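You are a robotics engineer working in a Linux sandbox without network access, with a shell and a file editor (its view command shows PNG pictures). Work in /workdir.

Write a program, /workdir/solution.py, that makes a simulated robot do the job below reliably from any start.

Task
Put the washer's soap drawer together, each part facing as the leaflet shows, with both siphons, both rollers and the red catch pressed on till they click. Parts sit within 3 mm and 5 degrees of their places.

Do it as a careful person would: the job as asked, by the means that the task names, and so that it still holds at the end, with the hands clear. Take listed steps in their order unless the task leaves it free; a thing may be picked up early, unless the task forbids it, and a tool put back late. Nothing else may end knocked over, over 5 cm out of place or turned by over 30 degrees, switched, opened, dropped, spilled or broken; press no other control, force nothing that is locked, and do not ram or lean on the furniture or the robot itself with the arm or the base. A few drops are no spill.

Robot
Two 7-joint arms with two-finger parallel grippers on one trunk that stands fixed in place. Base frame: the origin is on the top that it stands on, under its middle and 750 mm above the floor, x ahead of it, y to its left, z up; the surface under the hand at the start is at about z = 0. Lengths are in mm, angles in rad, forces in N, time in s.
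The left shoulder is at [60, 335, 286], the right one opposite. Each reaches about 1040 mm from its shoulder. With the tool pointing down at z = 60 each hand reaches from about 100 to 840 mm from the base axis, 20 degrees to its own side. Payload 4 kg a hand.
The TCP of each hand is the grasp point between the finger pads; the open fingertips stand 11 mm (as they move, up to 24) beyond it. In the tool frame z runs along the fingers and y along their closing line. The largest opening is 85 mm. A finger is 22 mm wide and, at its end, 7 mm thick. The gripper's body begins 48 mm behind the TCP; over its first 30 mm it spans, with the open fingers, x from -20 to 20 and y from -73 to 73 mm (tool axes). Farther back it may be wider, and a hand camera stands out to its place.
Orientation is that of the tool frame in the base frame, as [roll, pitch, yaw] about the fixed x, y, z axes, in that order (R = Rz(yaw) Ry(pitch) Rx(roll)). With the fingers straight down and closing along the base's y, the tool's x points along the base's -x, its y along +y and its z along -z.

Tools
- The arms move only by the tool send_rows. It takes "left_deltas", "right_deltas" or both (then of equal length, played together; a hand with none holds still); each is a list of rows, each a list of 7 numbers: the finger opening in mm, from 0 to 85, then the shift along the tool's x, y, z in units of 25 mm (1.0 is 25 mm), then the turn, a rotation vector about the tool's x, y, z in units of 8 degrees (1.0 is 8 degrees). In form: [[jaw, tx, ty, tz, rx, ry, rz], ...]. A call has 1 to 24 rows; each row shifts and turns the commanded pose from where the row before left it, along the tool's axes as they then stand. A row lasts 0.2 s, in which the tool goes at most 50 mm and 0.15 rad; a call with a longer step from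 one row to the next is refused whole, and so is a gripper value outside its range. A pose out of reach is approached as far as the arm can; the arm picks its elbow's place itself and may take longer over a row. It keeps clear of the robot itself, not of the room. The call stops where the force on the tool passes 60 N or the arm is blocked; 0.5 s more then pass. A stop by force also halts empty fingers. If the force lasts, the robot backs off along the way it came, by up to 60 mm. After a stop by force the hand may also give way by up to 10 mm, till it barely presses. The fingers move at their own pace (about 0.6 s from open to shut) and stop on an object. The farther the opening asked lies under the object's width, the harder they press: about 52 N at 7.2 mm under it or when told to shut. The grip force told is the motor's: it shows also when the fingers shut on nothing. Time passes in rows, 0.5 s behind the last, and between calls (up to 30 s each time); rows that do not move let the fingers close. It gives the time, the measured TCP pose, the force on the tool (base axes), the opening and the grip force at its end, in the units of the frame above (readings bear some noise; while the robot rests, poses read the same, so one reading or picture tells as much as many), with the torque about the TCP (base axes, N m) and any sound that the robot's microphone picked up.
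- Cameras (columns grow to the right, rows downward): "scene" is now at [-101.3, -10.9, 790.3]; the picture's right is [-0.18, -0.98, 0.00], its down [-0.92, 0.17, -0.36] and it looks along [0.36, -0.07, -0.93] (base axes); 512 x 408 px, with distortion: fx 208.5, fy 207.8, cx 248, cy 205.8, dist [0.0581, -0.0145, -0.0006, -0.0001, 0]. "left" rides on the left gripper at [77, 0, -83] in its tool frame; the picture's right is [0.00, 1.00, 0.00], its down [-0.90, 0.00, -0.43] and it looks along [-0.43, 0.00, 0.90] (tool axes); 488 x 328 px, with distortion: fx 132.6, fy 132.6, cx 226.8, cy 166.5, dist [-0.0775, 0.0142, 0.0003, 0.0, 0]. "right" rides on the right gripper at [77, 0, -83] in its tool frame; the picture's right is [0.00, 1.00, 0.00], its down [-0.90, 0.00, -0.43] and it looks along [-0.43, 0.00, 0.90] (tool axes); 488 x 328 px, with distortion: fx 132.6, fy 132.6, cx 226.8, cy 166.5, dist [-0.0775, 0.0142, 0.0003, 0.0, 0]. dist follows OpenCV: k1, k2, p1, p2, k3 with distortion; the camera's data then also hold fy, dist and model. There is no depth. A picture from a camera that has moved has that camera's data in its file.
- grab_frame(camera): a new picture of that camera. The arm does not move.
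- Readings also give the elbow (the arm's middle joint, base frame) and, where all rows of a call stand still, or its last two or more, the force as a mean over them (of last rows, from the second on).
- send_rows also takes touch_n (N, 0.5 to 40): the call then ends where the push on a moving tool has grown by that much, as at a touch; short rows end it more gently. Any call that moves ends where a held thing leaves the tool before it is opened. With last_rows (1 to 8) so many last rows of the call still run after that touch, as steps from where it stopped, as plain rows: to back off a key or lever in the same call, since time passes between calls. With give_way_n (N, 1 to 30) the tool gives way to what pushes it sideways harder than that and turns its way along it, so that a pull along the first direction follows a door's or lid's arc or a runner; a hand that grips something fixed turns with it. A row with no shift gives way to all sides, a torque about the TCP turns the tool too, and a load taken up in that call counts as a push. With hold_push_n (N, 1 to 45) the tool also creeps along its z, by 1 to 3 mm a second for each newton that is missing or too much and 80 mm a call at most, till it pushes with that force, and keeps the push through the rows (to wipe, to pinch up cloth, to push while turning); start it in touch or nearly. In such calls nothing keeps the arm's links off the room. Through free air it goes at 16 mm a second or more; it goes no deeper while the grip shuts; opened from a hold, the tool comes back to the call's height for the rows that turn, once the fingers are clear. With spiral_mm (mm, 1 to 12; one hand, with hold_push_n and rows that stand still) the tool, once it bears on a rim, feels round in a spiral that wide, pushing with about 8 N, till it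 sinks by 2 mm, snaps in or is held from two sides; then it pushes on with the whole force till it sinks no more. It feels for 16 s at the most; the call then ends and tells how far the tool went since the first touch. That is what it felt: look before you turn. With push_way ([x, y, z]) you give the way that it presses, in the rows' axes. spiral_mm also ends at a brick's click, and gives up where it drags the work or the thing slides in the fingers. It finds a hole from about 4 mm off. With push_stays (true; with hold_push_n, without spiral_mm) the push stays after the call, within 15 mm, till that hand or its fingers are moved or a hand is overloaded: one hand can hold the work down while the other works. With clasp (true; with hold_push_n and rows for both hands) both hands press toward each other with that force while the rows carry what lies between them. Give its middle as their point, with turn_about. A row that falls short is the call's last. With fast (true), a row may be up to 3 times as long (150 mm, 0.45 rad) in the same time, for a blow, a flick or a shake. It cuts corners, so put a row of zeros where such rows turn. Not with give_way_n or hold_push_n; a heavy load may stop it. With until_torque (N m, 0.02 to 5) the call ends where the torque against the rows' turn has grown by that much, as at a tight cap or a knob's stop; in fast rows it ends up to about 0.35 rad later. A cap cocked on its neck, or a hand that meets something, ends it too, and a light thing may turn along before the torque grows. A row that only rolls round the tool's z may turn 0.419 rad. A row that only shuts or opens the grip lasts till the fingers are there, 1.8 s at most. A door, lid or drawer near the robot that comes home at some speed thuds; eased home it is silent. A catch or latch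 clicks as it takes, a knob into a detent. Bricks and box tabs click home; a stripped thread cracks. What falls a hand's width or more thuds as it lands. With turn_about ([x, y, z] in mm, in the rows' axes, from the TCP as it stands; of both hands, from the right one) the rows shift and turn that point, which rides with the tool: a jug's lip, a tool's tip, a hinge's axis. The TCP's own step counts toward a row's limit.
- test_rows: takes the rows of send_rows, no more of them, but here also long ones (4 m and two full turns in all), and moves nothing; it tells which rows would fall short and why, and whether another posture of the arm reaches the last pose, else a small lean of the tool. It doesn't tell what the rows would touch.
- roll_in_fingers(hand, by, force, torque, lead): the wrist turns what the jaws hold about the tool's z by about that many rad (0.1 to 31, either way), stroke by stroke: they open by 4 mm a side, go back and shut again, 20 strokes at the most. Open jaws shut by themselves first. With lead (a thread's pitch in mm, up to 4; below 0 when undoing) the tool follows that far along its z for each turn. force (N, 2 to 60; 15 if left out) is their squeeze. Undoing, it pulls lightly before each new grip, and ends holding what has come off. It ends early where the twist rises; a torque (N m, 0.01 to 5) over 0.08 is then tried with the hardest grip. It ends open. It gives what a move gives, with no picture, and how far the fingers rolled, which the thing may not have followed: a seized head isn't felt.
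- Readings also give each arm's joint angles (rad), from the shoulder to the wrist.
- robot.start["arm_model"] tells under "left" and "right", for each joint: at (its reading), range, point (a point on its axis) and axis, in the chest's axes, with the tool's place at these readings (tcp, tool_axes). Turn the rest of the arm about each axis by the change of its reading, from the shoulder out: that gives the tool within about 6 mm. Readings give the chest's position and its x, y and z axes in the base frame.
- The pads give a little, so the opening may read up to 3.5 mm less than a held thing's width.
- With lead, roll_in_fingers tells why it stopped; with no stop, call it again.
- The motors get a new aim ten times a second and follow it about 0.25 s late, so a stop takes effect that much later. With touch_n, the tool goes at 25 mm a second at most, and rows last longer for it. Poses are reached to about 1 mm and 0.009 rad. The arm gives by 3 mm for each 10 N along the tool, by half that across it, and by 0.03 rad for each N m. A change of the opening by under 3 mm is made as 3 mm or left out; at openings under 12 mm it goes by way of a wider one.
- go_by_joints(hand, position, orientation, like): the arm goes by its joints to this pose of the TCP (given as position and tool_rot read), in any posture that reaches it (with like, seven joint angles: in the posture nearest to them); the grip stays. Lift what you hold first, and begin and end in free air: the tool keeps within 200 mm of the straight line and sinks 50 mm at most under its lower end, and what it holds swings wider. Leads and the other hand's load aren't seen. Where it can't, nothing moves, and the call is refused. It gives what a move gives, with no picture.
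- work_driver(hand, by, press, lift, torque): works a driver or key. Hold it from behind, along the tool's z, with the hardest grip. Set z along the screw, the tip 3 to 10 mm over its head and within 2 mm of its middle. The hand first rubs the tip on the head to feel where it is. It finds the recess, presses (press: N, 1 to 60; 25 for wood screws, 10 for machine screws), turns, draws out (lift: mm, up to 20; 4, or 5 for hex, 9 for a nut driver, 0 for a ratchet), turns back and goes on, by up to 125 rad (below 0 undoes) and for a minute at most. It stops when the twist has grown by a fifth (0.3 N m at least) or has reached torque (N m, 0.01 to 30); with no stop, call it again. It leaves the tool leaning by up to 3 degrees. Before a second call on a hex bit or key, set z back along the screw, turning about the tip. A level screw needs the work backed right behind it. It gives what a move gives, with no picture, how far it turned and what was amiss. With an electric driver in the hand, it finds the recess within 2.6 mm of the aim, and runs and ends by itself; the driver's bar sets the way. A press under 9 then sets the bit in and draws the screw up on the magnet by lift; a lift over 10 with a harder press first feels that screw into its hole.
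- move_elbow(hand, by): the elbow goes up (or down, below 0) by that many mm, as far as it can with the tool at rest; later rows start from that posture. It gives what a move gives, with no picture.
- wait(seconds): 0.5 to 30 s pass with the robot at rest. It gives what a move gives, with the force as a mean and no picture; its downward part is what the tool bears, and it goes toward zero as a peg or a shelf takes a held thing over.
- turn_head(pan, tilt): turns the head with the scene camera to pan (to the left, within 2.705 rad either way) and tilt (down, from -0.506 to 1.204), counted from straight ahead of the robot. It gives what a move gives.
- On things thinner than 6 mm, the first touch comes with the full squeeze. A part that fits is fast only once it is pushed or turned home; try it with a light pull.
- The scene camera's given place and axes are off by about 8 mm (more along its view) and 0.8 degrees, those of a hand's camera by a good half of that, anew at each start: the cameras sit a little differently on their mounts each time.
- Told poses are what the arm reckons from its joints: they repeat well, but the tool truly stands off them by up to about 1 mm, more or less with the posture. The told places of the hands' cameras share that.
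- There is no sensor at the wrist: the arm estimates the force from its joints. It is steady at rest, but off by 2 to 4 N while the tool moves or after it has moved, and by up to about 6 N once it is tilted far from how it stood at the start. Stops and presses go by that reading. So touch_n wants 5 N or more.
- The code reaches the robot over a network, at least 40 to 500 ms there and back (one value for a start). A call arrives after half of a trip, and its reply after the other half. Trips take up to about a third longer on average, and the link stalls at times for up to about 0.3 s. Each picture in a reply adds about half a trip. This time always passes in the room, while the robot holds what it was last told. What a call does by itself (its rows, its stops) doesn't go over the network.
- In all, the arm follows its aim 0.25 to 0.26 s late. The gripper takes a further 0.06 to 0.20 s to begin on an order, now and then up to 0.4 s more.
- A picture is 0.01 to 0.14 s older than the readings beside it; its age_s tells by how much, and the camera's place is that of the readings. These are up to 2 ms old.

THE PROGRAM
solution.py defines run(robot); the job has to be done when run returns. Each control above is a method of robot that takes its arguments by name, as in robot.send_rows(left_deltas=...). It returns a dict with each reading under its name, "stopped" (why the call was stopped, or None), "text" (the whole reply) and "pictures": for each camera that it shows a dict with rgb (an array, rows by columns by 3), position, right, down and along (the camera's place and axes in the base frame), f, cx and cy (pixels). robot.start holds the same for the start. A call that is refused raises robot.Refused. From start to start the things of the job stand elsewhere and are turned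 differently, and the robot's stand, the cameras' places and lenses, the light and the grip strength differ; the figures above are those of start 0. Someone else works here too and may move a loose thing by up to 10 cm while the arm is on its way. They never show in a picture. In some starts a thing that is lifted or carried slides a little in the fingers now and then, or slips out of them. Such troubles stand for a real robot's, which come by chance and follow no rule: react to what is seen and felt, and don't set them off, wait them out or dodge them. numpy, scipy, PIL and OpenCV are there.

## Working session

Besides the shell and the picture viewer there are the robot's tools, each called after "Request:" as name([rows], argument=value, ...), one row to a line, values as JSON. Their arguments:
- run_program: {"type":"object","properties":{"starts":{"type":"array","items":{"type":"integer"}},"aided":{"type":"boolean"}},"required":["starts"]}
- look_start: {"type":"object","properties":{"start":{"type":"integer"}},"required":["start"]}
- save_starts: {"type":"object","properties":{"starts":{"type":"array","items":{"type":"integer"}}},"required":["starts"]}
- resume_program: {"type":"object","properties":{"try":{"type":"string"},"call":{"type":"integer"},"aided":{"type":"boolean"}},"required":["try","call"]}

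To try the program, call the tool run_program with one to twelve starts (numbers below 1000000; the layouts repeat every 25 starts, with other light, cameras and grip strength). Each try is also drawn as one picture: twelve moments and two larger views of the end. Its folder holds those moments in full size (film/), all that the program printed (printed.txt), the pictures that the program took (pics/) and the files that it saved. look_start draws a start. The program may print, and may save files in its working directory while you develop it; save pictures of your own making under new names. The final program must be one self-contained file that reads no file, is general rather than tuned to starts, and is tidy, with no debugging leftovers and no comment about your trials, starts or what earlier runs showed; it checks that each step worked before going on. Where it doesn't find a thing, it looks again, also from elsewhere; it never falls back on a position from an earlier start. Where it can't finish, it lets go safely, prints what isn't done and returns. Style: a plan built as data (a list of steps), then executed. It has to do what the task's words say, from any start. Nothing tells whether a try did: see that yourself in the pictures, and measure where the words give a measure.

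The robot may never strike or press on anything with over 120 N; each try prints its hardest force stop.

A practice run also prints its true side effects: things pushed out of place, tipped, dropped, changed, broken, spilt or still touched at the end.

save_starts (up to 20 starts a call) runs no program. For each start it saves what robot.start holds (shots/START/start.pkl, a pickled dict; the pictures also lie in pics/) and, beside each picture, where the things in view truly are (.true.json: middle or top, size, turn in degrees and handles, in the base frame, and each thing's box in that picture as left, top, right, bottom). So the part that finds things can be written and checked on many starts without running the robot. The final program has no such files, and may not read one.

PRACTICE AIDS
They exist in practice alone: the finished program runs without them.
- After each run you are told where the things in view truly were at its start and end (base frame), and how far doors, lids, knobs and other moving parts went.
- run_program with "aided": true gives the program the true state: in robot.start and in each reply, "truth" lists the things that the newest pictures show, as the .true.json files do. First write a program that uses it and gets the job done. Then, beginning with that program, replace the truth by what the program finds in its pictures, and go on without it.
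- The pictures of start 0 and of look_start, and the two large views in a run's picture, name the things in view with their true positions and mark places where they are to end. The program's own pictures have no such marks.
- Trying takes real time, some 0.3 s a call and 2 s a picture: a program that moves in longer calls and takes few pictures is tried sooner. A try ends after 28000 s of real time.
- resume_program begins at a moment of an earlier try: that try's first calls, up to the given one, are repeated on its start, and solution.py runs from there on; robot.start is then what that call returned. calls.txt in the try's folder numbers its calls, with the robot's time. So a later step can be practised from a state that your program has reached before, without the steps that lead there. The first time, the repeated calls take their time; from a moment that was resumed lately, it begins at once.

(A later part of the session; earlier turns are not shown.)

```bash
cd /workdir; cat s_job.py
```

```text
# ---------------------------------------------------------------- handling the parts

LOOK_HEIGHT = 135
SLIDE = 9.5             # how far a part may have slid down between the pads
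SEATED = np.array([0.7, 0.7, 0.7, 0.5, 0.5, 0.5])
ATTEMPTS = 8


def backed(tool, distance):
    """The tool's pose drawn upward, square to its closing line."""
    return frame(distance * unit(UP - tool[2, 1] * tool[:3, 1])) @ tool


def rise(arm):
    """Draws the hand out of whatever it is in, and up to the carrying height."""
    if arm.tool[2, 3] < CARRY_HEIGHT - 10:
        arm.glide(backed(arm.tool, 20), 8)
        arm.glide(overhead(arm.tool))


def check_load(bench, arm):
    """Makes sure that the part is still between the fingers."""
    if not -2.6 < arm.opening - arm.width < 1.3:
        part = arm.load
        let_go(arm, arm.tool @ inv(arm.grasp))
        bench.lose(part)
        raise Trouble("it isn't in the fingers")


def let_go(arm, pose):
    """Opens the fingers round a part that is now at the pose."""
    arm.grip(min(85, arm.width + 9))
    arm.load.pose, arm.load = pose, None


def overlap(part, grasp):
    """How far the fingertips go down past the part's top."""
    return carry(part.pose, part.shape.points)[:, 2].max() - foot_of(hand_shape(round(grasp.width)), grasp.tool)


def hover(bench, part, grasp, tool):
    """Brings the opened fingers down to just above the part."""
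    if grasp.arm.glide(backed(tool, overlap(part, grasp) + 6), touch_n=10):
        bench.lose(part)
        raise Trouble("something is in the way above it")


def sight(bench, part, grasp):
    """Comes down on a standing part by way of views from both sides and from close by; gives the tool's pose on it."""
    arm, tool, planned = grasp.arm, grasp.tool, part.pose
    above = raised(tool, max(LOOK_HEIGHT - tool[2, 3], overlap(part, grasp) + 25))
    asides = []
    for side in (1, -1):
        options = np.array([frame(side * shift * unit(tool[:3, 1] * (1, 1, 0))) @ above for shift in (75, 40, 15)])
        asides.append(options[(bench.strain(arm, options)[1] + (0, 4, 12)).argmin()])
    bench.travel(arm, asides[0], [asides[1], tool])
    views = [look(bench, arm)]
    arm.jaw = grasp.opening + 5
    arm.glide(asides[1], 40)
    views.append(look(bench, arm))
    if not confirm(bench, part, views):
        raise Trouble("it isn't where it was seen")
    if np.abs(apart(planned, part.pose)[:5]).max() > 9:
        raise Trouble("it lies otherwise than it seemed")
    arm.jaw = grasp.opening
    arm.glide(above, 40)
    hover(bench, part, grasp, part.pose @ inv(planned) @ tool)
    if not confirm(bench, part, [*views, look(bench, arm)]):
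        raise Trouble("it isn't where it was seen")
    return part.pose @ inv(planned) @ tool


def take(bench, part, grasp):
    """Picks a part up."""
    arm, tool, inner = grasp.arm, grasp.tool, inv(part.pose) @ grasp.tool
    if part.upset:
        bench.travel(arm, overhead(tool), [tool])
        arm.grip(grasp.opening)
        hover(bench, part, grasp, tool)
    else:
        tool = sight(bench, part, grasp)
    if arm.glide(tool, 10, touch_n=8) and np.linalg.norm(apart(arm.tool, tool)[:3]) > 2.5:
        bench.lose(part)
        raise Trouble("the fingers don't get round it")
    arm.settle(tool, 0.7)
    arm.grip(0)
    arm.load, arm.width, arm.grasp = part, grasp.width, inner @ nudge(apart(tool, arm.tool) * (1, 0, 1, 0, 1, 0))
    check_load(bench, arm)
    rise(arm)
    check_load(bench, arm)


def set_down(bench, arm, tool):
    """Lowers the held part onto the table, with the tool at that pose, and lets go."""
    bench.travel(arm, overhead(tool), [tool])
    check_load(bench, arm)
    arm.glide(raised(tool, SLIDE + 6), touch_n=10)
    arm.glide(raised(tool, -4), 5, touch_n=6)
    let_go(arm, tool @ inv(arm.grasp))
    rise(arm)


def put_aside(bench, arm):
    """Sets the held part down on whichever free spot is easiest."""
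    part, grasp = arm.load, Grasp(0, arm, arm.width, arm.width + 9, None, arm.grasp)
    rest = levelled(bench, part, arm.tool @ inv(arm.grasp)) if part.upset else frame()
    for _, _, tool in bench.change_over(part, rest, [grasp], [grasp]):
        set_down(bench, arm, tool)


def fetch(bench, step):
    """Gets a part into a hand that can bring it to its seat, by way of the table if need be; gives that arm."""
    part = bench.parts[step]
    for _ in range(5):
        seek(bench, part)
        if part.upset:
            size_up(bench, part)
        if part.pose is None:
            continue
        way = None if part.upset else bench.best_carry(step)
        if way is None:
            part.upset = True
            way = bench.best_turn(step)
        if way is None:
            raise Trouble("no hand can take it as it lies")
        _, grasp, stopover = way
        take(bench, part, grasp)
        if stopover is None:
            return grasp.arm
        set_down(bench, grasp.arm, stopover)
    raise Trouble("no grasp suits its seat")


def cornered(step, outward, height, lean):
    """A shift in the drawer's frame that dips a plate's leading corner and moves it toward its two walls."""
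    sx, sy, _ = np.sign(step.corner)
    corner = np.add(step.seat, step.corner)
    return frame(corner + (sx * outward, sy * outward, height)) @ nudge(lean * np.array([0, 0, 0, -4 * sy, 7 * sx, 0])) @ frame(-corner)


def insert(bench, step, arm):
    """Brings the held part down into its seat, and lets go only once it is there."""
    kind = step.kind
    _, tool = bench.best_stance(arm, kind, bench.seat(step), arm.grasp, arm.width, bench.standing())
    if tool is None:
        raise Blocked(arm, "it can't reach the seat with this grasp")
    home = inv(bench.body.pose) @ tool @ inv(arm.grasp)

    def seated(shift=frame()):
        return bench.body.pose @ shift @ home @ arm.grasp

    def height():
        return arm.tool[2, 3] - seated()[2, 3]

    bench.travel(arm, overhead(tool), [tool])
    onto_wall = 5 * np.sign(step.corner[0]) if step.corner else 0
    for above in (kind.entry + SLIDE + 7, kind.entry + SLIDE):
        check_load(bench, arm)
        if not confirm(bench, bench.body, [look(bench, arm)]):
            raise Trouble("the drawer body isn't where it was seen")
        if arm.glide(seated(frame((onto_wall, 0, above))), touch_n=10):
            raise Trouble("something is in the way of its seat")
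    arm.clicked = False
    if step.corner:
        arm.glide(seated(frame((onto_wall, 0, kind.entry - 5))), 5, touch_n=10)
        arm.grasp = raised(arm.grasp, np.clip(height() - kind.entry, -2, SLIDE))
        arm.glide(seated(frame((onto_wall, 0, kind.entry + 4))))
        arm.settle(seated(cornered(step, -2.5, kind.entry + 3, 1)))
        for stage in ((-2.5, 4.5, 1), (2.5, 4.5, 1), (2, 2, 0.4), (1.5, -3, 0)):
            if arm.glide(seated(cornered(step, *stage)), 5, touch_n=7):
                break
    else:
        arm.settle(seated(frame(above * UP)))
        arm.glide(seated(frame(-3 * UP)), 5, touch_n=7)
        if height() > SLIDE:
            arm.bear_down(10, spiral_mm=2.5)
    check_load(bench, arm)
    if height() > (2.8 if step.corner else SLIDE) and not arm.clicked:
        raise Trouble("it doesn't go in")
    if kind.clicks:
        arm.bear_down(min(40, 0.8 * arm.read("grip_force")))
    let_go(arm, bench.seat(step))
    bench.seated.append(step)
    arm.glide(raised(arm.tool, 30), 10)


def press(bench, step, arm):
    """Presses a part with the shut fingertips till it clicks."""
    top = carry(bench.seat(step), step.shape.points[:, 2].max() * UP)
    edge = np.array([11 * np.clip(-arm.tool[2, 0] / 0.08, -1, 1), 0, tip_reach(0)])
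    tool = frame(top - arm.tool[:3, :3] @ edge, arm.tool[:3, :3])
    arm.grip(0)
    arm.glide(raised(tool, 8))
    arm.glide(raised(tool, -3), 5, touch_n=7)
    arm.bear_down(55)
    arm.glide(raised(tool, 30), 10)


def looks_seated(bench, step, views):
    """Whether the views show the part in its seat, as far as they show the seat."""
    seat, others = bench.seat(step), in_front(bench, bench.parts[step])
    shown, whole = (sum(len(view.trace(step.shape, seat, hiding)[0]) for view in views) for hiding in (others, ()))
    return shown <= 0.25 * whole or fit(step.shape, seat, views, SEATED, (1.5, 1.5), others)[1] > 0.5


def check_seats(bench, steps, views=()):
    """Looks whether parts are in their seats, from other sides if in doubt; those that aren't are lost."""
    for _ in range(2):
        seek(bench, bench.body)
        views = views or look_round(bench, bench.body.pose[:3, 3])
        if views and confirm(bench, bench.body, views):
            steps = [step for step in steps if not looks_seated(bench, step, views)]
            if not steps:
                return
        views = ()
    for step in steps if bench.body.pose is not None else ():
        bench.seated.remove(step)
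        bench.lose(bench.parts[step])


def fit_part(bench, step):
    """One go at a step, from wherever things stand."""
    seek(bench, bench.body)
    arm = next((arm for arm in bench.arms if arm.load), None) or fetch(bench, step)
    insert(bench, step, arm)
    for _ in range(2):
        if step.kind.clicks and not arm.clicked:
            press(bench, step, arm)
    views = [look(bench, arm)]
    if step.kind.clicks and not arm.clicked:
        bench.unclicked.append(step)
    rise(arm)
    check_seats(bench, [step], [*views, look(bench, arm)])
    if step not in bench.seated:
        raise Trouble("it isn't seen in its seat")


def back_off(bench, empty_hands):
    """Lifts the hands clear, and sets down what they still hold if asked to, or if it isn't held for its seat."""
    for arm in bench.arms:
        with contextlib.suppress(Trouble):
            if arm.load:
                check_load(bench, arm)
        with contextlib.suppress(Trouble):
            rise(arm)
            if arm.load and (empty_hands or arm.load.upset):
                put_aside(bench, arm)


def carry_out(bench, step):
    """Tries a step till it is done, with a fresh grasp after every second failure."""
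    for attempt in range(ATTEMPTS):
        if step in bench.seated or step.over not in (None, *(done.name for done in bench.seated)):
            return
        try:
            fit_part(bench, step)
        except Trouble as trouble:
            print(f"{step.name}: {trouble}")
            if isinstance(trouble, Blocked):
                bench.setbacks[trouble.arm, bench.parts[step]] += 1
            back_off(bench, empty_hands=attempt % 2 or isinstance(trouble, (Missing, Blocked)))
            if isinstance(trouble, Missing):
                return


def run(robot):
    bench = Bench(robot)
    try:
        survey(bench, robot.start)
        for _ in range(2):
            for step in PLAN:
                carry_out(bench, step)
            check_seats(bench, list(bench.seated))
            if len(bench.seated) == len(PLAN):
                break
    except Trouble as trouble:
        print(trouble)
    back_off(bench, empty_hands=True)
    undone = [step.name for step in PLAN if step not in bench.seated or step in bench.unclicked]
    print("not done: " + ", ".join(undone) if undone else "done")
```

```bash
cd /workdir; cat s_bench.py s_parts.py
```

```text
# ---------------------------------------------------------------- the bench: what stands where, and ways between

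CARRY_HEIGHT = 185
TILTS = (0, 10, -10, 20, -20, 30, -30)
PINCH_STYLES = ((0, 0), (0, 7), (0, -7), *((side * tilt, side * 11) for tilt in (30, 45, 60) for side in (1, -1)))
DIPS = (7, 5, 3.3, 1.8)
DETOUR, HOPELESS = 9, 99

# The width is what the pads hold, the opening what they come with; `inner` is the tool's pose in the part's frame.
Grasp = collections.namedtuple("Grasp", "cost arm width opening tool inner")


class Bench:
    """The arms and the things on the table, with the means to move among them."""

    def __init__(self, robot):
        readings = dict(robot.start)
        self.arms = [Arm(robot, name, readings) for name in HANDS]
        self.body = Thing("drawer body", "grey", BODY, BODIES)
        self.leaflet = Thing("leaflet", "paper", LEAFLET, LEAFLETS)
        self.trays = [Thing("tray", "tray", TRAY, TRAYS) for _ in range(2)]
        self.parts = {step: Thing(step.name, step.colour, step.shape, step.kind) for step in PLAN}
        self.seated, self.unclicked = [], []
        self.setbacks = collections.Counter()

    def other(self, arm):
        return self.arms[arm is self.arms[0]]

    def seat(self, step):
        return self.body.pose @ frame(step.seat)

    def note(self, thing, pose):
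        """Notes where a thing is; seated parts go with the body."""
        thing.pose = pose
        for step in self.seated if thing is self.body else ():
            self.parts[step].pose = None if pose is None else self.seat(step)

    def lose(self, thing):
        if thing.pose is not None:
            thing.last = thing.pose[:3, 3] * (1, 1, 0)
        thing.upset = bool(thing.kind.pinches)
        self.note(thing, None)

    def standing(self, *left_out):
        """Shapes and poses of the known things that no hand holds."""
        left_out = [*left_out, *(arm.load for arm in self.arms)]
        things = [self.body, self.leaflet, *self.trays, *self.parts.values()]
        return [(thing.shape, thing.pose) for thing in things if thing.pose is not None and thing not in left_out]

    def room(self, arm, joints, rival=None, things=True, opening=None):
        """For each posture, how far the arm keeps from the room, the things and the rival arm's balls."""
        centres, radii = arm.balls(joints, opening)
        gaps = [centres[..., 2], TRUNK.gap(centres), ARM_BASES.gap(centres) + 999 * (np.arange(len(radii)) < LINK_BALLS)]
        if self.leaflet.pose is not None:
            foot = self.leaflet.pose @ inv(LEAFLET_LEAN)
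            gaps += [WALL_BEHIND_LEAFLET - carry(inv(foot), centres)[..., 1],
                     LEAFLET.gap(carry(inv(self.leaflet.pose), centres))]
        if things:
            gaps += [shape.gap(carry(inv(pose), centres)) for shape, pose in self.standing(self.leaflet)]
        else:
            gaps = gaps[1:]
        if rival is not None:
            gaps.append((np.linalg.norm(centres[..., None, :] - rival[0], axis=-1) - rival[1]).min(-1) - 15)
        return np.nan_to_num((np.min(gaps, 0) - radii).min(1), nan=-999)

    def strain(self, arm, tools, opening=None):
        """Postures for tool poses, and how awkward each is for the arm."""
        joints = arm.chain.inverse(tools)
        slack = np.min([arm.chain.slack(joints), np.abs(joints[:, 5]) - 0.15, joints[:, 3] - 0.35], 0)
        room = self.room(arm, joints, things=False, opening=opening)
        crossing = np.linalg.norm(tools[:, :2, 3] - 200 * tools[:, :2, 2] - self.other(arm).shoulder[:2], axis=1)
        cost = sum((np.maximum(0, short) / scale) ** 2 for short, scale in ((0.3 - slack, 0.15), (50 - room, 18), (230 - crossing, 25)))
        return joints, np.where((slack > 0.04) & (room > 3), cost, HOPELESS)

    def shaft_strain(self, arm, tools, opening):
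        """How awkward it is to go straight down from the carrying height to each tool pose."""
        low, cost = self.strain(arm, tools, opening)
        high, high_cost = self.strain(arm, np.array([overhead(tool) for tool in tools]), opening)
        return np.where(np.abs(high - low).max(1) < 1.0, np.maximum(cost, high_cost), HOPELESS)

    def route(self, arm, goal, rival):
        """Postures that lead clear of everything to the goal posture, or None."""
        start = arm.joints
        margin = min(15, self.room(arm, [start, goal], rival).min() - 3)

        def clear(*postures):
            legs = [np.linspace(a, b, 3 + int(np.abs(b - a).max() * 12)) for a, b in zip(postures, postures[1:])]
            return self.room(arm, np.concatenate(legs), rival).min() >= margin

        if clear(start, goal):
            return [goal]
        for reach, height in ((300, 260), (220, 340), (170, 420)):
            tucked = [tucked_posture(arm, joints[0], reach, height, joints[6]) for joints in (start, goal)]
            for way in ([(tucked[0] + tucked[1]) / 2], tucked[:1], tucked[1:], tucked):
                if clear(start, *way, goal):
                    return [*way, goal]
        return None

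    def make_way(self, arm, postures):
        """Parks the other arm, if it is in the way of this arm's postures."""
        idle = self.other(arm)
        centres, radii = arm.balls(postures)
        swept = centres.reshape(-1, 3), np.tile(radii, len(centres))
        if rival_gap(idle, idle.joints, swept)[0] > 45:
            return
        outward = np.sign(idle.shoulder[1] * idle.chain.axes[0, 2])
        berths = np.array([tucked_posture(idle, outward * np.radians(angle), 200, 340, roll)
                           for angle in range(-15, 136, 15) for roll in (idle.joints[6], 0)])
        merit = np.minimum(self.room(idle, berths, swept), 70) - 2 * np.abs(berths - idle.joints).max(1)
        for berth in berths[np.argsort(-merit)[:6]]:
            way = self.route(idle, berth, balls_now(arm))
            if way:
                for joints in way:
                    idle.swing(joints)
                return
        raise Blocked(arm, "the other one can't make way")

    def travel(self, arm, tool, then=()):
        """Brings the tool to a pose in free air; `then` are poses that it will go on to."""
        postures = arm.chain.inverse([tool, *then])
        if np.isnan(postures[0]).any():
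            raise Blocked(arm, "the place is out of reach")
        way = self.route(arm, postures[0], None)
        if way:
            corners = [arm.joints, *way]
            swept = [np.linspace(a, b, 6) for a, b in zip(corners, corners[1:])]
            self.make_way(arm, np.concatenate([*swept, postures[~np.isnan(postures).any(1)]]))
            way = self.route(arm, postures[0], balls_now(self.other(arm)))
        if not way:
            raise Blocked(arm, "there is no clear way")
        for joints in way:
            arm.swing(joints)

    def best_stance(self, arm, kind, pose, grasp, width, others):
        """The cheapest tool pose that holds a part at `pose` with this grasp: (cost, tool pose)."""
        tools = np.array([pose @ turned("z", turn) @ grasp for turn in kind.alike])
        costs = self.shaft_strain(arm, tools, width + 8)
        best = HOPELESS, None
        for k in np.argsort(costs):
            if costs[k] >= best[0]:
                break
            gap = min(hand_clearance(tools[k], opening, others) for opening in (width, width + 9))
            cost = costs[k] + max(0, 6 - gap) ** 2 / 12 + HOPELESS * (gap < 0.7)
            if cost < best[0]:
                best = cost, tools[k]
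        return best

    def stances(self, part, pose):
        """The usual grasps that suit a standing part at this pose, by arm, hold and tilt."""
        others, found = self.standing(part), {}
        for arm, hold, tilt in itertools.product(self.arms, part.kind.holds, TILTS):
            if hold.depth - 11 * abs(np.sin(np.radians(tilt))) < 2.8:
                continue
            cost, tool = self.best_stance(arm, part.kind, pose, hold.grasp(tilt), hold.width, others)
            if cost < HOPELESS:
                cost += hold.cost / 2 + (tilt / 14) ** 2 + 6 * self.setbacks[arm, part]
                found[arm, hold, tilt] = Grasp(cost, arm, hold.width, hold.width + 9, tool, hold.grasp(tilt))
        return found

    def work_area(self):
        """The outline of the table's part that lies between the robot and the things."""
        corners = [carry(thing.pose, thing.shape.points) for thing in (self.body, self.leaflet, *self.trays) if thing.pose is not None]
        corners = np.concatenate([*corners, ARM_BASES.points])
        return cv2.convexHull(corners[corners[:, 2] < 10, :2].astype(np.float32))

    def free_spots(self, part, rest=frame()):
        """Poses on the bare table of the work area, where the part has room to rest in that way."""
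        area, outline = self.work_area(), part.shape.points[::max(1, len(part.shape.points) // 40)]
        spots = placed(part.shape, rest, np.array([(x, y, 0.0, yaw) for x in range(100, 600, 35) for y in range(-600, 600, 35)
                                                   for yaw in range(0, 360, 30) if cv2.pointPolygonTest(area, (x, y), True) > 40]))
        for shape, pose in [*self.standing(part), (TRUNK, frame()), (ARM_BASES, frame())]:
            local = inv(pose) @ spots
            points = outline @ local[:, :3, :3].transpose(0, 2, 1) + local[:, None, :3, 3]
            beyond = np.maximum(shape.points.min(0) - points, points - shape.points.max(0))
            spots = spots[(shape.gap(points) if shape is ARM_BASES else beyond.max(-1)).min(1) > 22]
        return spots

    def change_over(self, part, rest, first, second):
        """The cheapest way to leave a part on a free spot with one of the first grasps, for one of the second.

        Gives a list of that one way, or of none: its cost, the first grasp, and the tool's pose as it lets go.
        """
        if not first or not second:
            return []
        spots, others, legs = self.free_spots(part, rest), self.standing(part), []
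        for grasps in (first, second):
            grasps = sorted(grasps, key=lambda grasp: grasp.cost)[:8]
            costs = np.array([grasp.cost + self.shaft_strain(grasp.arm, spots @ grasp.inner, grasp.opening) for grasp in grasps])
            legs.append((costs.min(0), [grasps[k] for k in costs.argmin(0)]))
        totals = legs[0][0] + legs[1][0]
        for k in np.argsort(totals)[:200]:
            pair = [grasps[k] for _, grasps in legs]
            if totals[k] < HOPELESS and all(hand_clearance(raised(spots[k] @ grasp.inner, 5), grasp.width + 14, others) > 2 for grasp in pair):
                return [(totals[k], pair[0], spots[k] @ pair[0].inner)]
        return []

    def best_carry(self, step):
        """How to take a standing part: (cost, grasp, the tool's pose where the grasp has to be changed), or None."""
        part = self.parts[step]
        taking, putting = self.stances(part, part.pose), self.stances(part, self.seat(step))
        ways = [(taking[key].cost + putting[key].cost - DETOUR, taking[key], None) for key in taking if key in putting]
        if all(cost > 0 for cost, *_ in ways):
            ways += self.change_over(part, frame(), taking.values(), putting.values())
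        return min(ways, key=lambda way: way[0], default=None)

    def best_turn(self, step):
        """Like best_carry, for a part that lies anyhow: it goes to a free spot, as near to upright as the hand turns it."""
        part, rests = self.parts[step], step.kind.rests
        taking, ways = [{} for _ in rests], []
        options = list(pinch_grasps(part, part.pose, self.standing(part)))
        for arm in self.arms if options else ():
            strains = self.shaft_strain(arm, np.array([grasp.tool for _, grasp, _ in options]), 40)
            for (style, grasp, ends), strain in zip(options, strains + 6 * self.setbacks[arm, part]):
                for k, cost in ends.items():
                    total = strain + grasp.cost + cost
                    if total < min(HOPELESS, taking[k].get((arm, style), (HOPELESS,))[0]):
                        taking[k][arm, style] = grasp._replace(cost=total, arm=arm)
        for rest, grasps in zip(rests, taking):
            if grasps and lean_of(rest) > 1:
                onward = [grasp._replace(cost=grasp.cost + cost + lean_of(rests[k]) / 3 + 20, arm=arm)
                          for _, grasp, ends in pinch_grasps(part, raised(rest, -foot_of(part.shape, rest)), [])
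                          for k, cost in ends.items() if lean_of(rests[k]) < lean_of(rest) - 1 for arm in self.arms]
                ways += self.change_over(part, rest, grasps.values(), onward)
            elif grasps:
                ways += self.change_over(part, rest, grasps.values(), self.stances(part, self.seat(step)).values())
        return min(ways, key=lambda way: way[0], default=None)


def pinch_grasps(part, pose, others):
    """Grasps with a level closing line that keep clear of the others, for a part that lies at the pose.

    Yields each one's style, the grasp without an arm, and the cost of each rest (by index) that it can leave the part in.
    """
    shape, kind = part.shape, part.kind
    for pinch, turn, side, (tilt, shift) in itertools.product(kind.pinches, kind.alike, (1, -1), PINCH_STYLES):
        start = pose @ turned("z", turn)
        if abs(start[2, :3] @ pinch.closing) > (0.14 if kind.alike is ROUND and pinch.closing is X else 0.3):
            continue
        tools = [pinch.tool(start, side, tilt, shift, dip) for dip in DIPS]
        ends = {k: raised(rest, 5 - foot_of(shape, rest)) @ inv(start) for k, rest in enumerate(kind.rests)}
        ends = {k: end for k, end in ends.items() if abs((end @ tools[0])[2, 1]) < 0.05 and lean_of(end @ tools[0]) > 117}
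        tool = next((tool for tool in tools if ends and hand_clearance(raised(tool, 1.5), pinch.width, others) > 1.5), None)
        if tool is None:
            continue
        for margin in (9, 5):
            if hand_clearance(raised(tool, 1.5), pinch.width + margin, [*others, (shape, pose)]) > 1.2:
                cost = (tilt / 30) ** 2 + (9 - margin) + (abs(shift) if tilt == 0 else 0) / 2
                yield ((pinch, side, tilt, shift), Grasp(cost, None, pinch.width, pinch.width + margin, tool, inv(start) @ tool),
                       {k: ((180 - lean_of(end @ tool)) / 30) ** 2 for k, end in ends.items()
                        if hand_clearance(end @ tool, pinch.width, []) > 2})
                break


def overhead(tool):
    return raised(tool, max(0, CARRY_HEIGHT - tool[2, 3]))


def balls_now(arm):
    centres, radii = arm.balls(arm.joints)
    return centres[0], radii


def rival_gap(arm, joints, rival):
    centres, radii = arm.balls(joints)
    return (np.linalg.norm(centres[:, :, None] - rival[0], axis=-1) - rival[1] - radii[:, None]).min((1, 2))


def tucked_posture(arm, swing, reach, height, roll):
    """The posture with the tool pointing down near its own shoulder, for given first and last joints."""
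    joints = arm.chain.inverse(flat(arm.shoulder[0] + reach, arm.shoulder[1], height, 180) @ POINTING_DOWN)[0]
    joints[[0, 6]] = swing, roll
    return joints


# ---------------------------------------------------------------- the parts and the plan

X, Y, Z = (1, 0, 0), (0, 1, 0), (0, 0, 1)


@dataclass(frozen=True)
class Hold:
    """Where the pads take a part, in the part's frame."""
    width: float
    pinch: tuple        # the middle of the stretch between the pads
    depth: float        # the height of that stretch
    closing: float      # the closing line's turn from the part's y
    cost: float = 0

    def grasp(self, tilt):
        """The tool's pose on the part, leaning by `tilt` about the closing line."""
        lean = np.radians(tilt)
        beyond = (self.depth / 2 - 11 * abs(np.sin(lean))) / np.cos(lean)
        return (frame(self.pinch) @ turned("z", self.closing) @ turned("y", -tilt) @ POINTING_DOWN
                @ frame((0, 0, beyond - tip_reach(self.width))))


@dataclass(frozen=True)
class Pinch:
    """Where the pads can take a part that has fallen, in the part's frame."""
    width: float
    place: tuple
    closing: tuple = X

    def tool(self, pose, side, tilt, shift, dip):
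        """The tool's pose on the part, with the pads' ends `dip` under the place; it leans and shifts in their plane."""
        closing = side * pose[:3, :3] @ self.closing
        down = unit(closing[2] * closing - UP)
        upright = frame(carry(pose, self.place) + dip * down, np.c_[np.cross(closing, down), closing, down])
        return upright @ turned("y", tilt) @ frame((shift, 0, -tip_reach(self.width)))


@dataclass(frozen=True, eq=False)
class Kind:
    """How one sort of thing rests, is held and is put in."""
    alike: tuple = (0,)             # the turns about its z that leave it the same
    holds: tuple = ()
    entry: float = 0                # how far above its seat it first meets the drawer
    clicks: bool = False
    rests: tuple = (frame(),)       # the usual way it rests, then those it can fall into
    heights: tuple = (0, FLOOR)     # how high above the table it usually rests
    lean: float = 0.02              # by how many degrees it may then lean
    yaws: tuple = (0, 360)
    pinches: tuple = ()


def rests(**turns):
    """Upright, and turned by the given angles about the given axes."""
    return (frame(), *(turned(axis, angle) for axis, angles in turns.items() for angle in angles))


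def gates(width):
    return Kind((0, 180), (Hold(4, (0, 0, 67), 16, 0),), 56, rests=rests(x=(90,)),
                pinches=(*(Pinch(width, (0, 0, z)) for z in (25, 45)), Pinch(26, (0, 0, 68)), Pinch(75, (0, 0, 37.5), Z)))


ROUND = tuple(range(0, 360, 15))
BODIES, TRAYS = Kind(heights=(0, 0)), Kind((0, 180), heights=(0, 0))
LEAFLETS = Kind(rests=(LEAFLET_LEAN,), heights=(0, 0), yaws=(-160, -20))
SIPHONS = Kind(ROUND, (Hold(18.8, (0, 0, 30), 20, 0),), 27, True, rests(x=(90, 180)),
               pinches=(*(Pinch(18.8, (0, 0, z)) for z in (12, 28)), Pinch(40, (0, 0, 20), Z)))
COVERS = Kind((0,), tuple(Hold(11.7, (0, 0, 13.5), 13, turn) for turn in (90, 270)), 8, False, rests(y=(140, -140)), (0, 12), 10,
              pinches=(Pinch(11.7, (0, 0, 14)), Pinch(25.6, (0, 0, 14), Y)))
ROLLERS = Kind(ROUND, tuple(Hold(24, (0, 0, 14 - depth / 2), depth, 0, cost) for depth, cost in ((11.6, 0), (8, 2), (4.8, 5))),
               11.5, True, rests(x=(90,)), pinches=(Pinch(24, (0, 0, 9)), Pinch(14, (0, 0, 7), Z)))
CATCHES = Kind((0,), tuple(Hold(24, (0, 0, 24), 12, turn) for turn in (90, 270)), 14, True, rests(x=(56, -90, 180), y=(90, -90)),
               pinches=(Pinch(24, (0, 0, 20)), Pinch(27.6, (0, -7.8, 27), Y), Pinch(12, (0, 0, 10), Y), Pinch(30, (0, 0, 15), Z)))
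PANELS = Kind((0,), tuple(Hold(17.8, (x, -20, 62), 24, turn, abs(x) / 10) for x in (0, -42, 42) for turn in (0, 180)), 39, False,
              rests(x=(90, -90, 180)), pinches=(Pinch(17.8, (0, -20, 62), Y), *(Pinch(16, (x, 0, 40)) for x in (-68, 68))))


@dataclass(frozen=True)
class Step:
    """One part, and its seat in the drawer's frame."""
    name: str
    colour: str
    shape: Shape
    kind: Kind
    seat: tuple
    corner: tuple = None            # the corner that goes in first, of a plate that fits snugly between walls
    over: str = None                # the part that has to be in before, since this one covers its seat


PLAN = [
    Step("softener siphon", "blue", WIDE_SIPHON, SIPHONS, (7, 54.25, 8)),
    Step("bleach siphon", "yellow", NARROW_SIPHON, SIPHONS, (7, -54.25, 8)),
    Step("softener cover", "blue", COVER, COVERS, (7, 54.25, 52), (25.5, -52, 0), "softener siphon"),
    Step("bleach cover", "yellow", COVER, COVERS, (7, -54.25, 52), (25.5, 52, 0), "bleach siphon"),
    Step("wide gate", "green", WIDE_GATE, gates(64), (-54.5, 30, 4)),
    Step("narrow gate", "slate", NARROW_GATE, gates(50), (61.5, -20, 4)),
    Step("left roller", "black", ROLLER, ROLLERS, (-68, 127, 46)),
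    Step("right roller", "black", ROLLER, ROLLERS, (68, 127, 46)),
    Step("release catch", "red", CATCH, CATCHES, (0, 123, 46)),
    Step("front panel", "grey", PANEL, PANELS, (0, -122, 1)),
]


@dataclass(eq=False)
class Thing:
    """Something on the table; `pose` is None while it isn't known, and `last` is then where it was."""
    name: str
    colour: str
    shape: Shape
    kind: Kind
    pose: np.ndarray = None
    last: np.ndarray = None
    upset: bool = False             # whether it may lie in any way
```

```bash
cd /workdir; cat s_see.py s_arm.py
```

```text
# ---------------------------------------------------------------- pictures and edge fitting

# Tint, coolness and brightness as they differ from the table's (see View.tones), and how much each varies.
COLOURS = {
    "table": ((0, 0, 0), (0.03, 0.12, 0.3)),
    "tray": ((-0.29, 0.17, -0.17), (0.06, 0.13, 0.35)),
    "grey": ((-0.055, 0.28, 0), (0.03, 0.11, 0.45)),
    "paper": ((-0.07, 0.17, 0.48), (0.03, 0.08, 0.18)),
    "slate": ((-0.07, 0.32, -0.3), (0.05, 0.12, 0.3)),
    "black": ((-0.07, 0.25, -1.15), (0.09, 0.16, 0.35)),
    "blue": ((-0.3, 0.85, -0.3), (0.13, 0.17, 0.4)),
    "yellow": ((-0.4, -0.8, -0.1), (0.15, 0.4, 0.4)),
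    "red": ((0.72, 0.07, -0.6), (0.22, 0.18, 0.4)),
    "green": ((-0.85, 0.2, -0.45), (0.22, 0.16, 0.35)),
}
GLARE = 240
BLURS = (5, 5, 5, 3, 3, 3, 3, 2, 2, 2)
TABLE = np.array([(x, y, 0.0) for x in range(20, 800, 6) for y in range(-720, 720, 6)])


class Lens:
    """What is learnt about one hand camera: how it sits on its mount, and how it shows the table."""

    def __init__(self):
        self.mount = np.zeros(6)
        self.table = np.zeros(3)

    def learn_table(self, views, others):
        """Takes the commonest tone on the table in front of the robot as the table's."""
        ground = TABLE[(np.abs(TABLE - (300, 0, 0)) < (200, 450, 1)).all(1)]
        tones = np.concatenate([view.sample(view.tones, view.project(ground[view.shows(ground, others)])[:, None])[:, 0]
                                for view in views])
        self.table = np.percentile(tones, (70, 30, 50), axis=0).diagonal()
        for _ in range(5):
            self.table = np.median(tones[unlikeness(tones - self.table, "table") < 8], 0)


def unlikeness(tones, colour):
    middle, spread = COLOURS[colour]
    return (((tones - middle) / spread) ** 2).sum(-1)


class View:
    """One picture of a hand camera, with the hand's state and the balls that enclose the arms at that time."""

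    def __init__(self, picture, lens, tool, opening, limbs):
        self.rgb = np.asarray(picture["rgb"], np.float32)
        axes = np.stack([picture["right"], picture["down"], picture["along"]], 1)
        self.told = frame(picture["position"], Rotation.from_matrix(axes).as_matrix())
        self.focal = np.array([picture["f"], picture.get("fy", picture["f"])])
        self.centre = np.array([picture["cx"], picture["cy"]])
        self.dist = np.array(picture.get("dist", np.zeros(5)), float)
        self.lens, self.tool, self.opening, self.limbs = lens, tool, opening, limbs

    def tones(self):
        """Each pixel's tint (green to red), coolness (yellow to blue) and brightness, as logarithms."""
        mix = np.array([[1, -1.45, 0.45], [0, -1, 1], [1 / 3, 1 / 3, 1 / 3]], np.float32)
        return np.log(cv2.GaussianBlur(self.rgb, None, 0.8) + 6) @ mix.T

    def grain(self):
        """Each pixel's edge strength, times the cosine and the sine of twice the edge's direction."""
        image = np.sqrt(cv2.GaussianBlur(self.rgb, None, 0.9) + 10)
        dx, dy = cv2.Sobel(image, -1, 1, 0) / 8, cv2.Sobel(image, -1, 0, 1) / 8
        grain = np.stack([dot(dx, dx) - dot(dy, dy), 2 * dot(dx, dy)], -1)
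        return grain / (np.linalg.norm(grain, axis=2, keepdims=True) + 0.09)

    def rays(self):
        """The directions of every second pixel, in the camera's frame."""
        pixels = np.mgrid[:self.rgb.shape[0]:2, :self.rgb.shape[1]:2][::-1].reshape(2, -1).T
        plain = cv2.undistortPoints(((pixels - self.centre) / self.focal)[:, None], np.eye(3), self.dist)[:, 0]
        return unit(np.c_[plain, np.ones(len(plain))])

    @property
    def pose(self):
        return self.told @ nudge(self.lens.mount)

    def pixels(self, points):
        """Pixel places of points given in the camera's frame."""
        depth = np.maximum(points[..., 2], 1e-3)
        x, y = np.clip(points[..., 0] / depth, -3, 3), np.clip(points[..., 1] / depth, -3, 3)
        k1, k2, p1, p2, k3 = self.dist.tolist()
        r2 = x * x + y * y
        radial = 1 + r2 * (k1 + r2 * (k2 + r2 * k3))
        bent = np.stack([x * radial + 2 * p1 * x * y + p2 * (r2 + 2 * x * x),
                         y * radial + p1 * (r2 + 2 * y * y) + 2 * p2 * x * y], -1)
        return bent * self.focal.astype(bent.dtype) + self.centre.astype(bent.dtype)

    def project(self, points):
        return self.pixels(carry(inv(self.pose), points))

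    def hidden(self, points, others, grow=0.8):
        """Which points lie behind the robot or one of the other things."""
        eye = self.pose[:3, 3]
        rays, lengths = unit(points - eye), np.linalg.norm(points - eye, axis=1)

        def meets(centre, radius):
            along = rays @ (centre - eye)
            nearest = np.clip(along, 0, lengths)
            return ((centre - eye) ** 2).sum() - nearest * (2 * along - nearest) < radius ** 2

        hidden = np.zeros(len(points), bool)
        for centre, radius in self.limbs:
            hidden |= meets(centre, radius)
        for shape, pose in [(hand_shape(round(self.opening)), self.tool), (TRUNK, frame()), (ARM_BASES, frame()), *others]:
            near = ~hidden & meets(carry(pose, shape.middle), shape.radius + grow + 1)
            if near.any():
                hidden[near] = shape.hides(carry(inv(pose), points[near]), carry(inv(pose), eye), grow)
        return hidden

    def shows(self, points, others):
        seen = carry(inv(self.pose), points)
        pixels = self.pixels(seen)
        shown = (seen[:, 2] > 20) & ((pixels > 4) & (pixels < np.array(self.rgb.shape[1::-1]) - 5)).all(1)
        shown[shown] = ~self.hidden(points[shown], others)
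        return shown

    def evidence(self, colour, others):
        """Two maps, blank on the robot and the other things: the colour's likeness, and the grain by blur.

        The likeness is 1 where the colour shows, -1 on the table or a tray, and about 0 in glare.
        """
        eye, rays = self.pose[:3, 3], self.rays @ self.pose[:3, :3].T
        rows, columns, _ = self.rgb.shape
        clear = ~self.hidden(eye + rays * (eye[2] / np.maximum(-rays[:, 2], 0.1))[:, None], others, 2)
        clear = clear.reshape((rows + 1) // 2, -1).repeat(2, 0).repeat(2, 1)[:rows, :columns]
        tones = self.tones - self.lens.table
        ground = np.min([unlikeness(tones, name) for name in ("table", "tray") if name != colour], 0)
        likeness = np.clip((np.minimum(ground, 11) - unlikeness(tones, colour)) / 4, np.where(ground < 11, -1, -0.4), 1)
        likeness = np.where(self.rgb.max(2) > GLARE, np.maximum(likeness, 0.1), likeness)
        grains = {}
        for blur in set(BLURS):
            grain = cv2.GaussianBlur(self.grain * clear[..., None], None, blur) * (1 + blur ** 2 / 2) ** 0.5
            grains[blur] = grain / np.maximum(1, np.linalg.norm(grain, axis=2, keepdims=True))
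        return np.float32(likeness * clear), grains

    def trace(self, shape, pose, others=()):
        """The shape's visible edge points: camera-frame places, pixels, pixel normals, slopes and kinds.

        A slope tells how many pixels the edge moves outward as its point moves by 1 mm along each camera axis.
        """
        camera = self.pose
        points, along, outward, kinds = shape.outline((inv(pose) @ camera)[:3, 3], self.focal[0])
        to_camera = inv(camera) @ pose
        keep = self.shows(carry(pose, points), others) & (carry(pose, points)[:, 2] > -1.5)
        seen, turn = carry(to_camera, points[keep]), to_camera[:3, :3]
        pixels = self.pixels(seen)
        along, outward = along[keep] @ turn.T, outward[keep] @ turn.T
        across = unit(np.cross(seen, along))
        across *= np.where((across * outward).sum(1) < 0, -1, 1)[:, None]
        tangent = unit(self.pixels(seen + 0.1 * along) - pixels)
        normals = tangent[:, ::-1] * (1, -1)
        gain = ((self.pixels(seen + 0.1 * across) - pixels) * normals).sum(1) / 0.1
        return seen, pixels, normals * np.sign(gain)[:, None], across * np.abs(gain)[:, None], kinds[keep]

    def sample(self, image, pixels, mode=cv2.INTER_LINEAR):
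        return cv2.remap(image, pixels.astype(np.float32), None, mode) if pixels.size else np.zeros((0, 1, 3))

    def edges_near(self, pixels, normals, light_inside, window):
        """Offset (px, outward) and contrast of the likeliest edge within the window round each point."""
        step = 0.25 if window < 3 else 0.5
        lag = round(1 / step)
        offsets = np.arange(-window - 1, window + 1.01, step)
        line = pixels[:, None] + offsets[:, None] * normals[:, None]
        aside = (normals[:, ::-1] * (1, -1))[:, None]
        profile = sum(self.sample(self.rgb, line + k * aside, cv2.INTER_CUBIC) for k in (-1.2, 0, 1.2)) / 3
        change = profile[:, lag:] - profile[:, :-lag]
        offsets = offsets[:-lag] + 0.5
        size = np.sqrt((change ** 2).sum(2))
        peaks = (size[:, 1:-1] >= size[:, :-2]) & (size[:, 1:-1] > size[:, 2:])
        peaks &= ~light_inside[:, None] | (change[:, 1:-1].sum(2) < 0)
        contrast = size / np.sqrt(profile.mean((1, 2)) + 10)[:, None]
        merit = peaks * np.minimum(contrast[:, 1:-1], 4) * np.exp(-0.5 * (offsets[1:-1] / (0.6 * window)) ** 2)
        rows, best = np.arange(len(pixels)), merit.argmax(1) + 1
        before, top, after = (size[rows, best + k] for k in (-1, 0, 1))
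        fine = 0.5 * step * (before - after) / np.minimum(before - 2 * top + after, -1e-6)
        found = merit.max(1) > 0
        return np.where(found, offsets[best] + fine, 0), found * contrast[rows, best]


FREE = np.array([20.0, 20, 20, 20, 20, 20])
STANDING = np.array([20.0, 20, 0.05, 0.02, 0.02, 20])
MOUNT_SPREAD = np.array([5.0, 5, 5, 0.5, 0.5, 0.5])
NARROW = (3, 2, 1.5, 1.5)
WIDE = (8, 6, 5, 4, *NARROW)
WIDEST = (24, 20, 16, 14, 12, 10, 8, *WIDE)


def fit(shape, pose, views, spread, windows=NARROW, others=(), pivot=None, calibrate=False):
    """Moves a shape till its edges lie on those in the pictures; gives the pose and the share that matches.

    `spread` tells how far (mm, degrees) it may be off along and about the axes of `pivot`.
    With `calibrate`, the mount of the views' camera is fitted too.
    """
    pivot = pose @ frame(shape.middle) if pivot is None else pivot
    start, change, support = inv(pivot) @ pose, np.zeros(6), 0.0
    lens = views[0].lens
    spread = np.r_[spread, MOUNT_SPREAD if calibrate else np.full(6, 1e-4)]
    for window in windows:
        normal = np.diag(1 / spread ** 2)
        pull = -normal @ np.r_[change, lens.mount * calibrate]
        matched = count = 0
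        for view in views:
            seen, pixels, normals, slopes, kinds = view.trace(shape, pose, others)
            if len(seen) < 4:
                continue
            offsets, contrast = view.edges_near(pixels, normals, kinds > 1, window)
            weights = np.clip(contrast / 0.5 - 0.8, 0, 1) / (1 + (offsets / (0.3 * window)) ** 2)
            to_pivot = inv(pivot @ nudge(change)) @ view.pose
            local = slopes @ to_pivot[:3, :3].T
            rows = np.c_[local, np.radians(np.cross(carry(to_pivot, seen), local)),
                         -slopes, -np.radians(np.cross(seen, slopes))]
            normal += (rows * weights[:, None]).T @ rows
            pull += rows.T @ (weights * offsets)
            matched += ((contrast > 0.55) & (np.abs(offsets) < 0.8)).sum()
            count += len(seen)
        step = np.linalg.solve(normal, pull)
        change = change + step[:6]
        if calibrate:
            lens.mount = lens.mount + step[6:]
        pose, support = pivot @ nudge(change) @ start, matched / max(count, 12)
    return pose, support


def agreement(shape, poses, maps, blur=2, most=400):
    """Three shares for each pose: the colour fills the outline and ends there; edges run along it; it shows."""
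    chance = np.random.default_rng(0)
    points, normals = (np.float32(values) for values in shape.skin)
    pick = chance.permutation(len(points))[:most]
    points = np.r_[points[pick], 1.2 * points[pick] - 0.2 * np.float32(shape.middle)]
    normals, inside = np.tile(normals[pick], (2, 1)), np.arange(len(points)) < len(pick)
    edges = np.float32(shape.open_edges[chance.permutation(len(shape.open_edges))[:2 * most]])
    colour = shown = area = lined = length = 0
    for view, likeness, grains in maps:
        local = np.float32(inv(view.pose) @ poses)
        turn, shift = local[:, :3, :3].transpose(0, 2, 1), local[:, None, :3, 3]
        seen = points @ turn + shift
        shares = np.maximum(-dot(normals @ turn, seen), 0) / dot(seen, seen) ** 1.5
        values = view.sample(likeness, view.pixels(seen))
        colour += (shares * values) @ np.where(inside, 2, -1.44)
        shown += (shares * (values != 0)) @ inside
        area += shares @ inside
        seen = edges[:, :3] @ turn + shift
        pixels = view.pixels(seen)
        dx, dy = unit(view.pixels(seen + edges[:, 3:6] @ turn) - pixels).transpose(2, 0, 1)
        side, cap = (dot(faces @ turn, unit(seen)) for faces in (edges[:, 6:9], edges[:, 9:12]))
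        facing = np.where(edges[:, 9:12].any(1), np.minimum(side, cap) < 0, np.abs(side) < 0.2)
        shares = facing / dot(seen, seen) ** 0.5
        lined += dot(shares, dot(view.sample(grains[blur], pixels), np.stack([dy * dy - dx * dx, -2 * dx * dy], -1)))
        length += shares.sum(1)
    return np.minimum(colour, 1.5 * shown) / area, lined / length, shown / area


def merit(shape, poses, maps, blur=2, most=400):
    """One figure for each pose; the larger a thing is, the more its edges count against its colour."""
    colour, lined, _ = agreement(shape, poses, maps, blur, most)
    return colour + (0.7 + shape.radius / 50) * lined


def placed(shape, rest, states):
    """Poses for rows of x and y of the shape's middle, the height of its foot and its yaw."""
    poses = np.tile(np.eye(4), (len(states), 1, 1))
    poses[:, :3, :3] = Rotation.from_euler("z", states[:, 3], degrees=True).as_matrix()
    poses[:, :3, 3] = states[:, :3]
    return poses @ frame(-np.r_[carry(rest, shape.middle)[:2], foot_of(shape, rest)]) @ rest


def search(shape, maps, rest, heights, ground, yaws, count):
    """The likeliest few poses of a shape that rests above the ground points, with its foot within the heights."""
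    chance = np.random.default_rng(0)
    above = ground + (0, 0, np.mean(heights) + np.ptp(carry(rest, shape.points)[:, 2]) / 2)
    votes = sum(view.sample(likeness, view.project(above)[:, None])[:, 0] for view, likeness, _ in maps)
    votes = np.maximum(votes / votes.max(initial=0.1), 0).astype(float) ** 2 + 0.002
    spots = chance.choice(ground[:, :2], 1200 * count, p=votes / votes.sum())
    states = np.c_[spots, chance.uniform(*heights, len(spots)), chance.uniform(*yaws, len(spots))]
    scores = merit(shape, placed(shape, rest, states), maps, BLURS[0], 50)
    states = distinct(states[np.argsort(-scores)], shape.radius / 5, 15 * count)
    for stride, blur in zip(np.geomspace(0.25, 0.03, len(BLURS)), BLURS):
        steps = chance.normal(size=(len(states), 14, 4)) * stride * (20 + shape.radius / 3, 20 + shape.radius / 3, 12, 50)
        steps[:, 0] = 0
        tries = states[:, None] + steps
        tries[..., 2] = np.clip(tries[..., 2], *heights)
        scores = merit(shape, placed(shape, rest, tries.reshape(-1, 4)), maps, blur, 150).reshape(len(states), -1)
        states = tries[np.arange(len(states)), scores.argmax(1)][np.argsort(-scores.max(1))]
        states = distinct(states, shape.radius / 8, max(2 * count, int(0.8 * len(states))))
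    return list(placed(shape, rest, states[:count]))


def distinct(states, distance, count):
    """The first so many states that differ from those before them."""
    keys = np.c_[states[:, :2] / distance, np.cos(np.radians(states[:, 3])) * 3, np.sin(np.radians(states[:, 3])) * 3]
    kept, free = [], np.ones(len(states), bool)
    while free.any() and len(kept) < count:
        kept.append(free.argmax())
        free &= np.linalg.norm(keys - keys[kept[-1]], axis=1) > 1
    return states[kept]


# ---------------------------------------------------------------- one arm

LINK_BALLS = 8
FIRMEST_HOLD = 45       # N
STIFFNESS = 2.8         # N/mm


class Trouble(Exception):
    """Something didn't go as planned."""


class Blocked(Trouble):
    """An arm can't get to where it should."""

    def __init__(self, arm, reason):
        super().__init__(f"the {arm.name} arm is blocked: {reason}")
        self.arm = arm


class Arm:
    """One arm's readings, moves and camera."""

    def __init__(self, robot, name, readings):
        self.robot, self.name, self.readings = robot, name, readings
        chest = frame(readings["chest position"], np.array(readings["chest axes"]).T)
        self.chain = Chain(readings["arm_model"][name], chest)
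        self.shoulder = self.chain.forward(np.zeros(7))[1][0, 1]
        self.lens = Lens()
        self.aim, self.jaw = self.tool, 85.0
        self.clicked = False
        self.load = self.width = self.grasp = None

    def read(self, key):
        return np.array(self.readings[f"{self.name}_{key}"], float)

    @property
    def tool(self):
        return frame(self.read("position"), Rotation.from_euler("xyz", self.read("tool_rot")).as_matrix())

    @property
    def joints(self):
        return self.read("joint angles")

    @property
    def opening(self):
        return float(self.read("width"))

    def call(self, control, **arguments):
        try:
            reply = control(**arguments)
        except self.robot.Refused as refusal:
            raise Blocked(self, refusal) from None
        self.readings.update(reply)
        for sound in re.findall(r"\b(snap|click|pop)\b", " ".join(re.findall("heard:.*", reply["text"]))):
            self.clicked = sound != "pop"
        return reply

    def send(self, rows, **options):
        reply = self.call(self.robot.send_rows, **{f"{self.name}_deltas": rows}, **options)
        if reply["stopped"] or "hold_push_n" in options:
            self.aim = self.tool
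        return reply

    def still(self, count=1):
        return [[self.jaw, 0, 0, 0, 0, 0, 0]] * count

    def grip(self, opening):
        self.jaw = float(opening)
        return self.send(self.still())

    def glide(self, goal, pace=30.0, **options):
        """Moves the tool in a straight line, by at most `pace` mm a row; tells whether it was stopped."""
        off = apart(self.aim, self.tool)
        step = apart(self.aim @ nudge(off * (0.5 if np.linalg.norm(off[:3]) < 3 else 1)), goal)
        count = int(max(1, np.ceil(np.linalg.norm(step[:3]) / pace), np.ceil(np.linalg.norm(step[3:]) / 6)))
        turn = Rotation.from_rotvec(np.outer(np.arange(count), step[3:] / count), degrees=True)
        rows = [[self.jaw, *map(float, shift / 25), *map(float, step[3:] / count / 8)]
                for shift in turn.inv().apply(step[:3] / count)]
        self.aim = goal
        if any(self.send(rows[first:first + 24], **options)["stopped"] for first in range(0, count, 24)):
            return True
        if np.abs(apart(self.tool, goal)).max() > 7:
            self.aim = self.tool
            raise Blocked(self, "it fell short")
        return False

    def settle(self, goal, within=0.45):
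        """Goes to a pose nearby, and trims it by the readings."""
        for _ in range(3):
            miss = apart(self.tool, goal)
            if np.abs(miss[:3]).max() < within and np.abs(miss[3:]).max() < 0.7 * within:
                break
            self.glide(goal)

    def bear_down(self, force, **options):
        """Pushes straight down with that force for a moment, and then eases off where it has got to."""
        down = -self.tool[2, :3]
        self.send(self.still(8), hold_push_n=float(min(force, FIRMEST_HOLD)), push_way=down.tolist(), **options)
        if force > FIRMEST_HOLD and not self.clicked:
            self.send([[self.jaw, *(down * (force - FIRMEST_HOLD) / STIFFNESS / 25).tolist(), 0, 0, 0], *self.still(3)])
        if force > 12:
            self.send(self.still(6), hold_push_n=7.0, push_way=down.tolist())
        with contextlib.suppress(Blocked):
            self.go(self.tool, self.joints)

    def go(self, goal, joints):
        reply = self.call(self.robot.go_by_joints, hand=self.name, position=goal[:3, 3].tolist(),
                          orientation=Rotation.from_matrix(goal[:3, :3]).as_euler("xyz").tolist(), like=joints.tolist())
        self.aim = self.tool
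        return reply

    def swing(self, joints, halvings=3):
        """Goes to a posture joint by joint; where the robot won't, in halves, and the last bits in straight lines."""
        goal = self.chain.forward(joints)[0][0]
        try:
            stopped = self.go(goal, joints)["stopped"]
        except Blocked:
            if halvings and np.abs(joints - self.joints).max() > 0.5:
                self.swing((self.joints + joints) / 2, halvings - 1)
                return self.swing(joints, halvings - 1)
            stopped = self.glide(goal, touch_n=12)
        if stopped and self.load and self.opening < self.width - 2.6:
            raise Trouble("it has slipped out of the fingers")
        if stopped:
            raise Blocked(self, "it met something")

    def held(self):
        """The shape and pose of what the hand holds, as a list."""
        return [(self.load.shape, self.tool @ inv(self.grasp))] if self.load else []

    def balls(self, joints, opening=None):
        """Centres (for each posture) and radii of balls that enclose the arm's links, then its hand.

        The hand is taken as it is, with its load, or else empty at the given opening.
        """
        tools, corners, _ = self.chain.forward(joints)
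        share = np.array([0.25, 0.5, 0.75, 1])[:, None]
        centres = [corners[:, None, a] * (1 - share) + corners[:, None, b] * share for a, b in ((1, 3), (3, 5))]
        half = (self.opening if opening is None else opening) / 2
        pairs = [(0, half + 2, 11, 13), (0, half + 12, -22, 22), (0, 41 + half / 4, -62, 25), (73, 25, -93, 38)]
        hand = [(x, side * y, z, radius) for side in (1, -1) for x, y, z, radius in pairs]
        hand += [(0, 0, z, 46) for z in (-110, -175, -240, -310)]
        if self.load and opening is None:
            points = carry(inv(self.grasp), self.load.shape.points)
            hand += [(*point, 6) for point in points[::max(1, len(points) // 30)]]
        hand = np.array(hand)
        centres.append(hand[:, :3] @ tools[:, :3, :3].transpose(0, 2, 1) + tools[:, None, :3, 3])
        return np.concatenate(centres, 1), np.r_[np.full(LINK_BALLS, 52), hand[:, 3]]


# ---------------------------------------------------------------- keeping clear

def clearance(shape, pose, others):
    """The least distance between a shape and others, up to 30 mm."""
    least = min(30.0, foot_of(shape, pose))
    for other, place in others:
        step = inv(place) @ pose
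        for a, b, into in ((shape, other, step), (other, shape, inv(step))):
            points = carry(into, a.points)
            near = ((points > b.points.min(0) - least) & (points < b.points.max(0) + least)).all(1)
            least = min(least, b.gap(points[near]).min(initial=least))
            if least <= 0:
                return least
    return least


def hand_clearance(tool, opening, others):
    return min(clearance(hand_shape(round(opening)), tool, others), clearance(CAMERA_HOUSING, tool, others))
```

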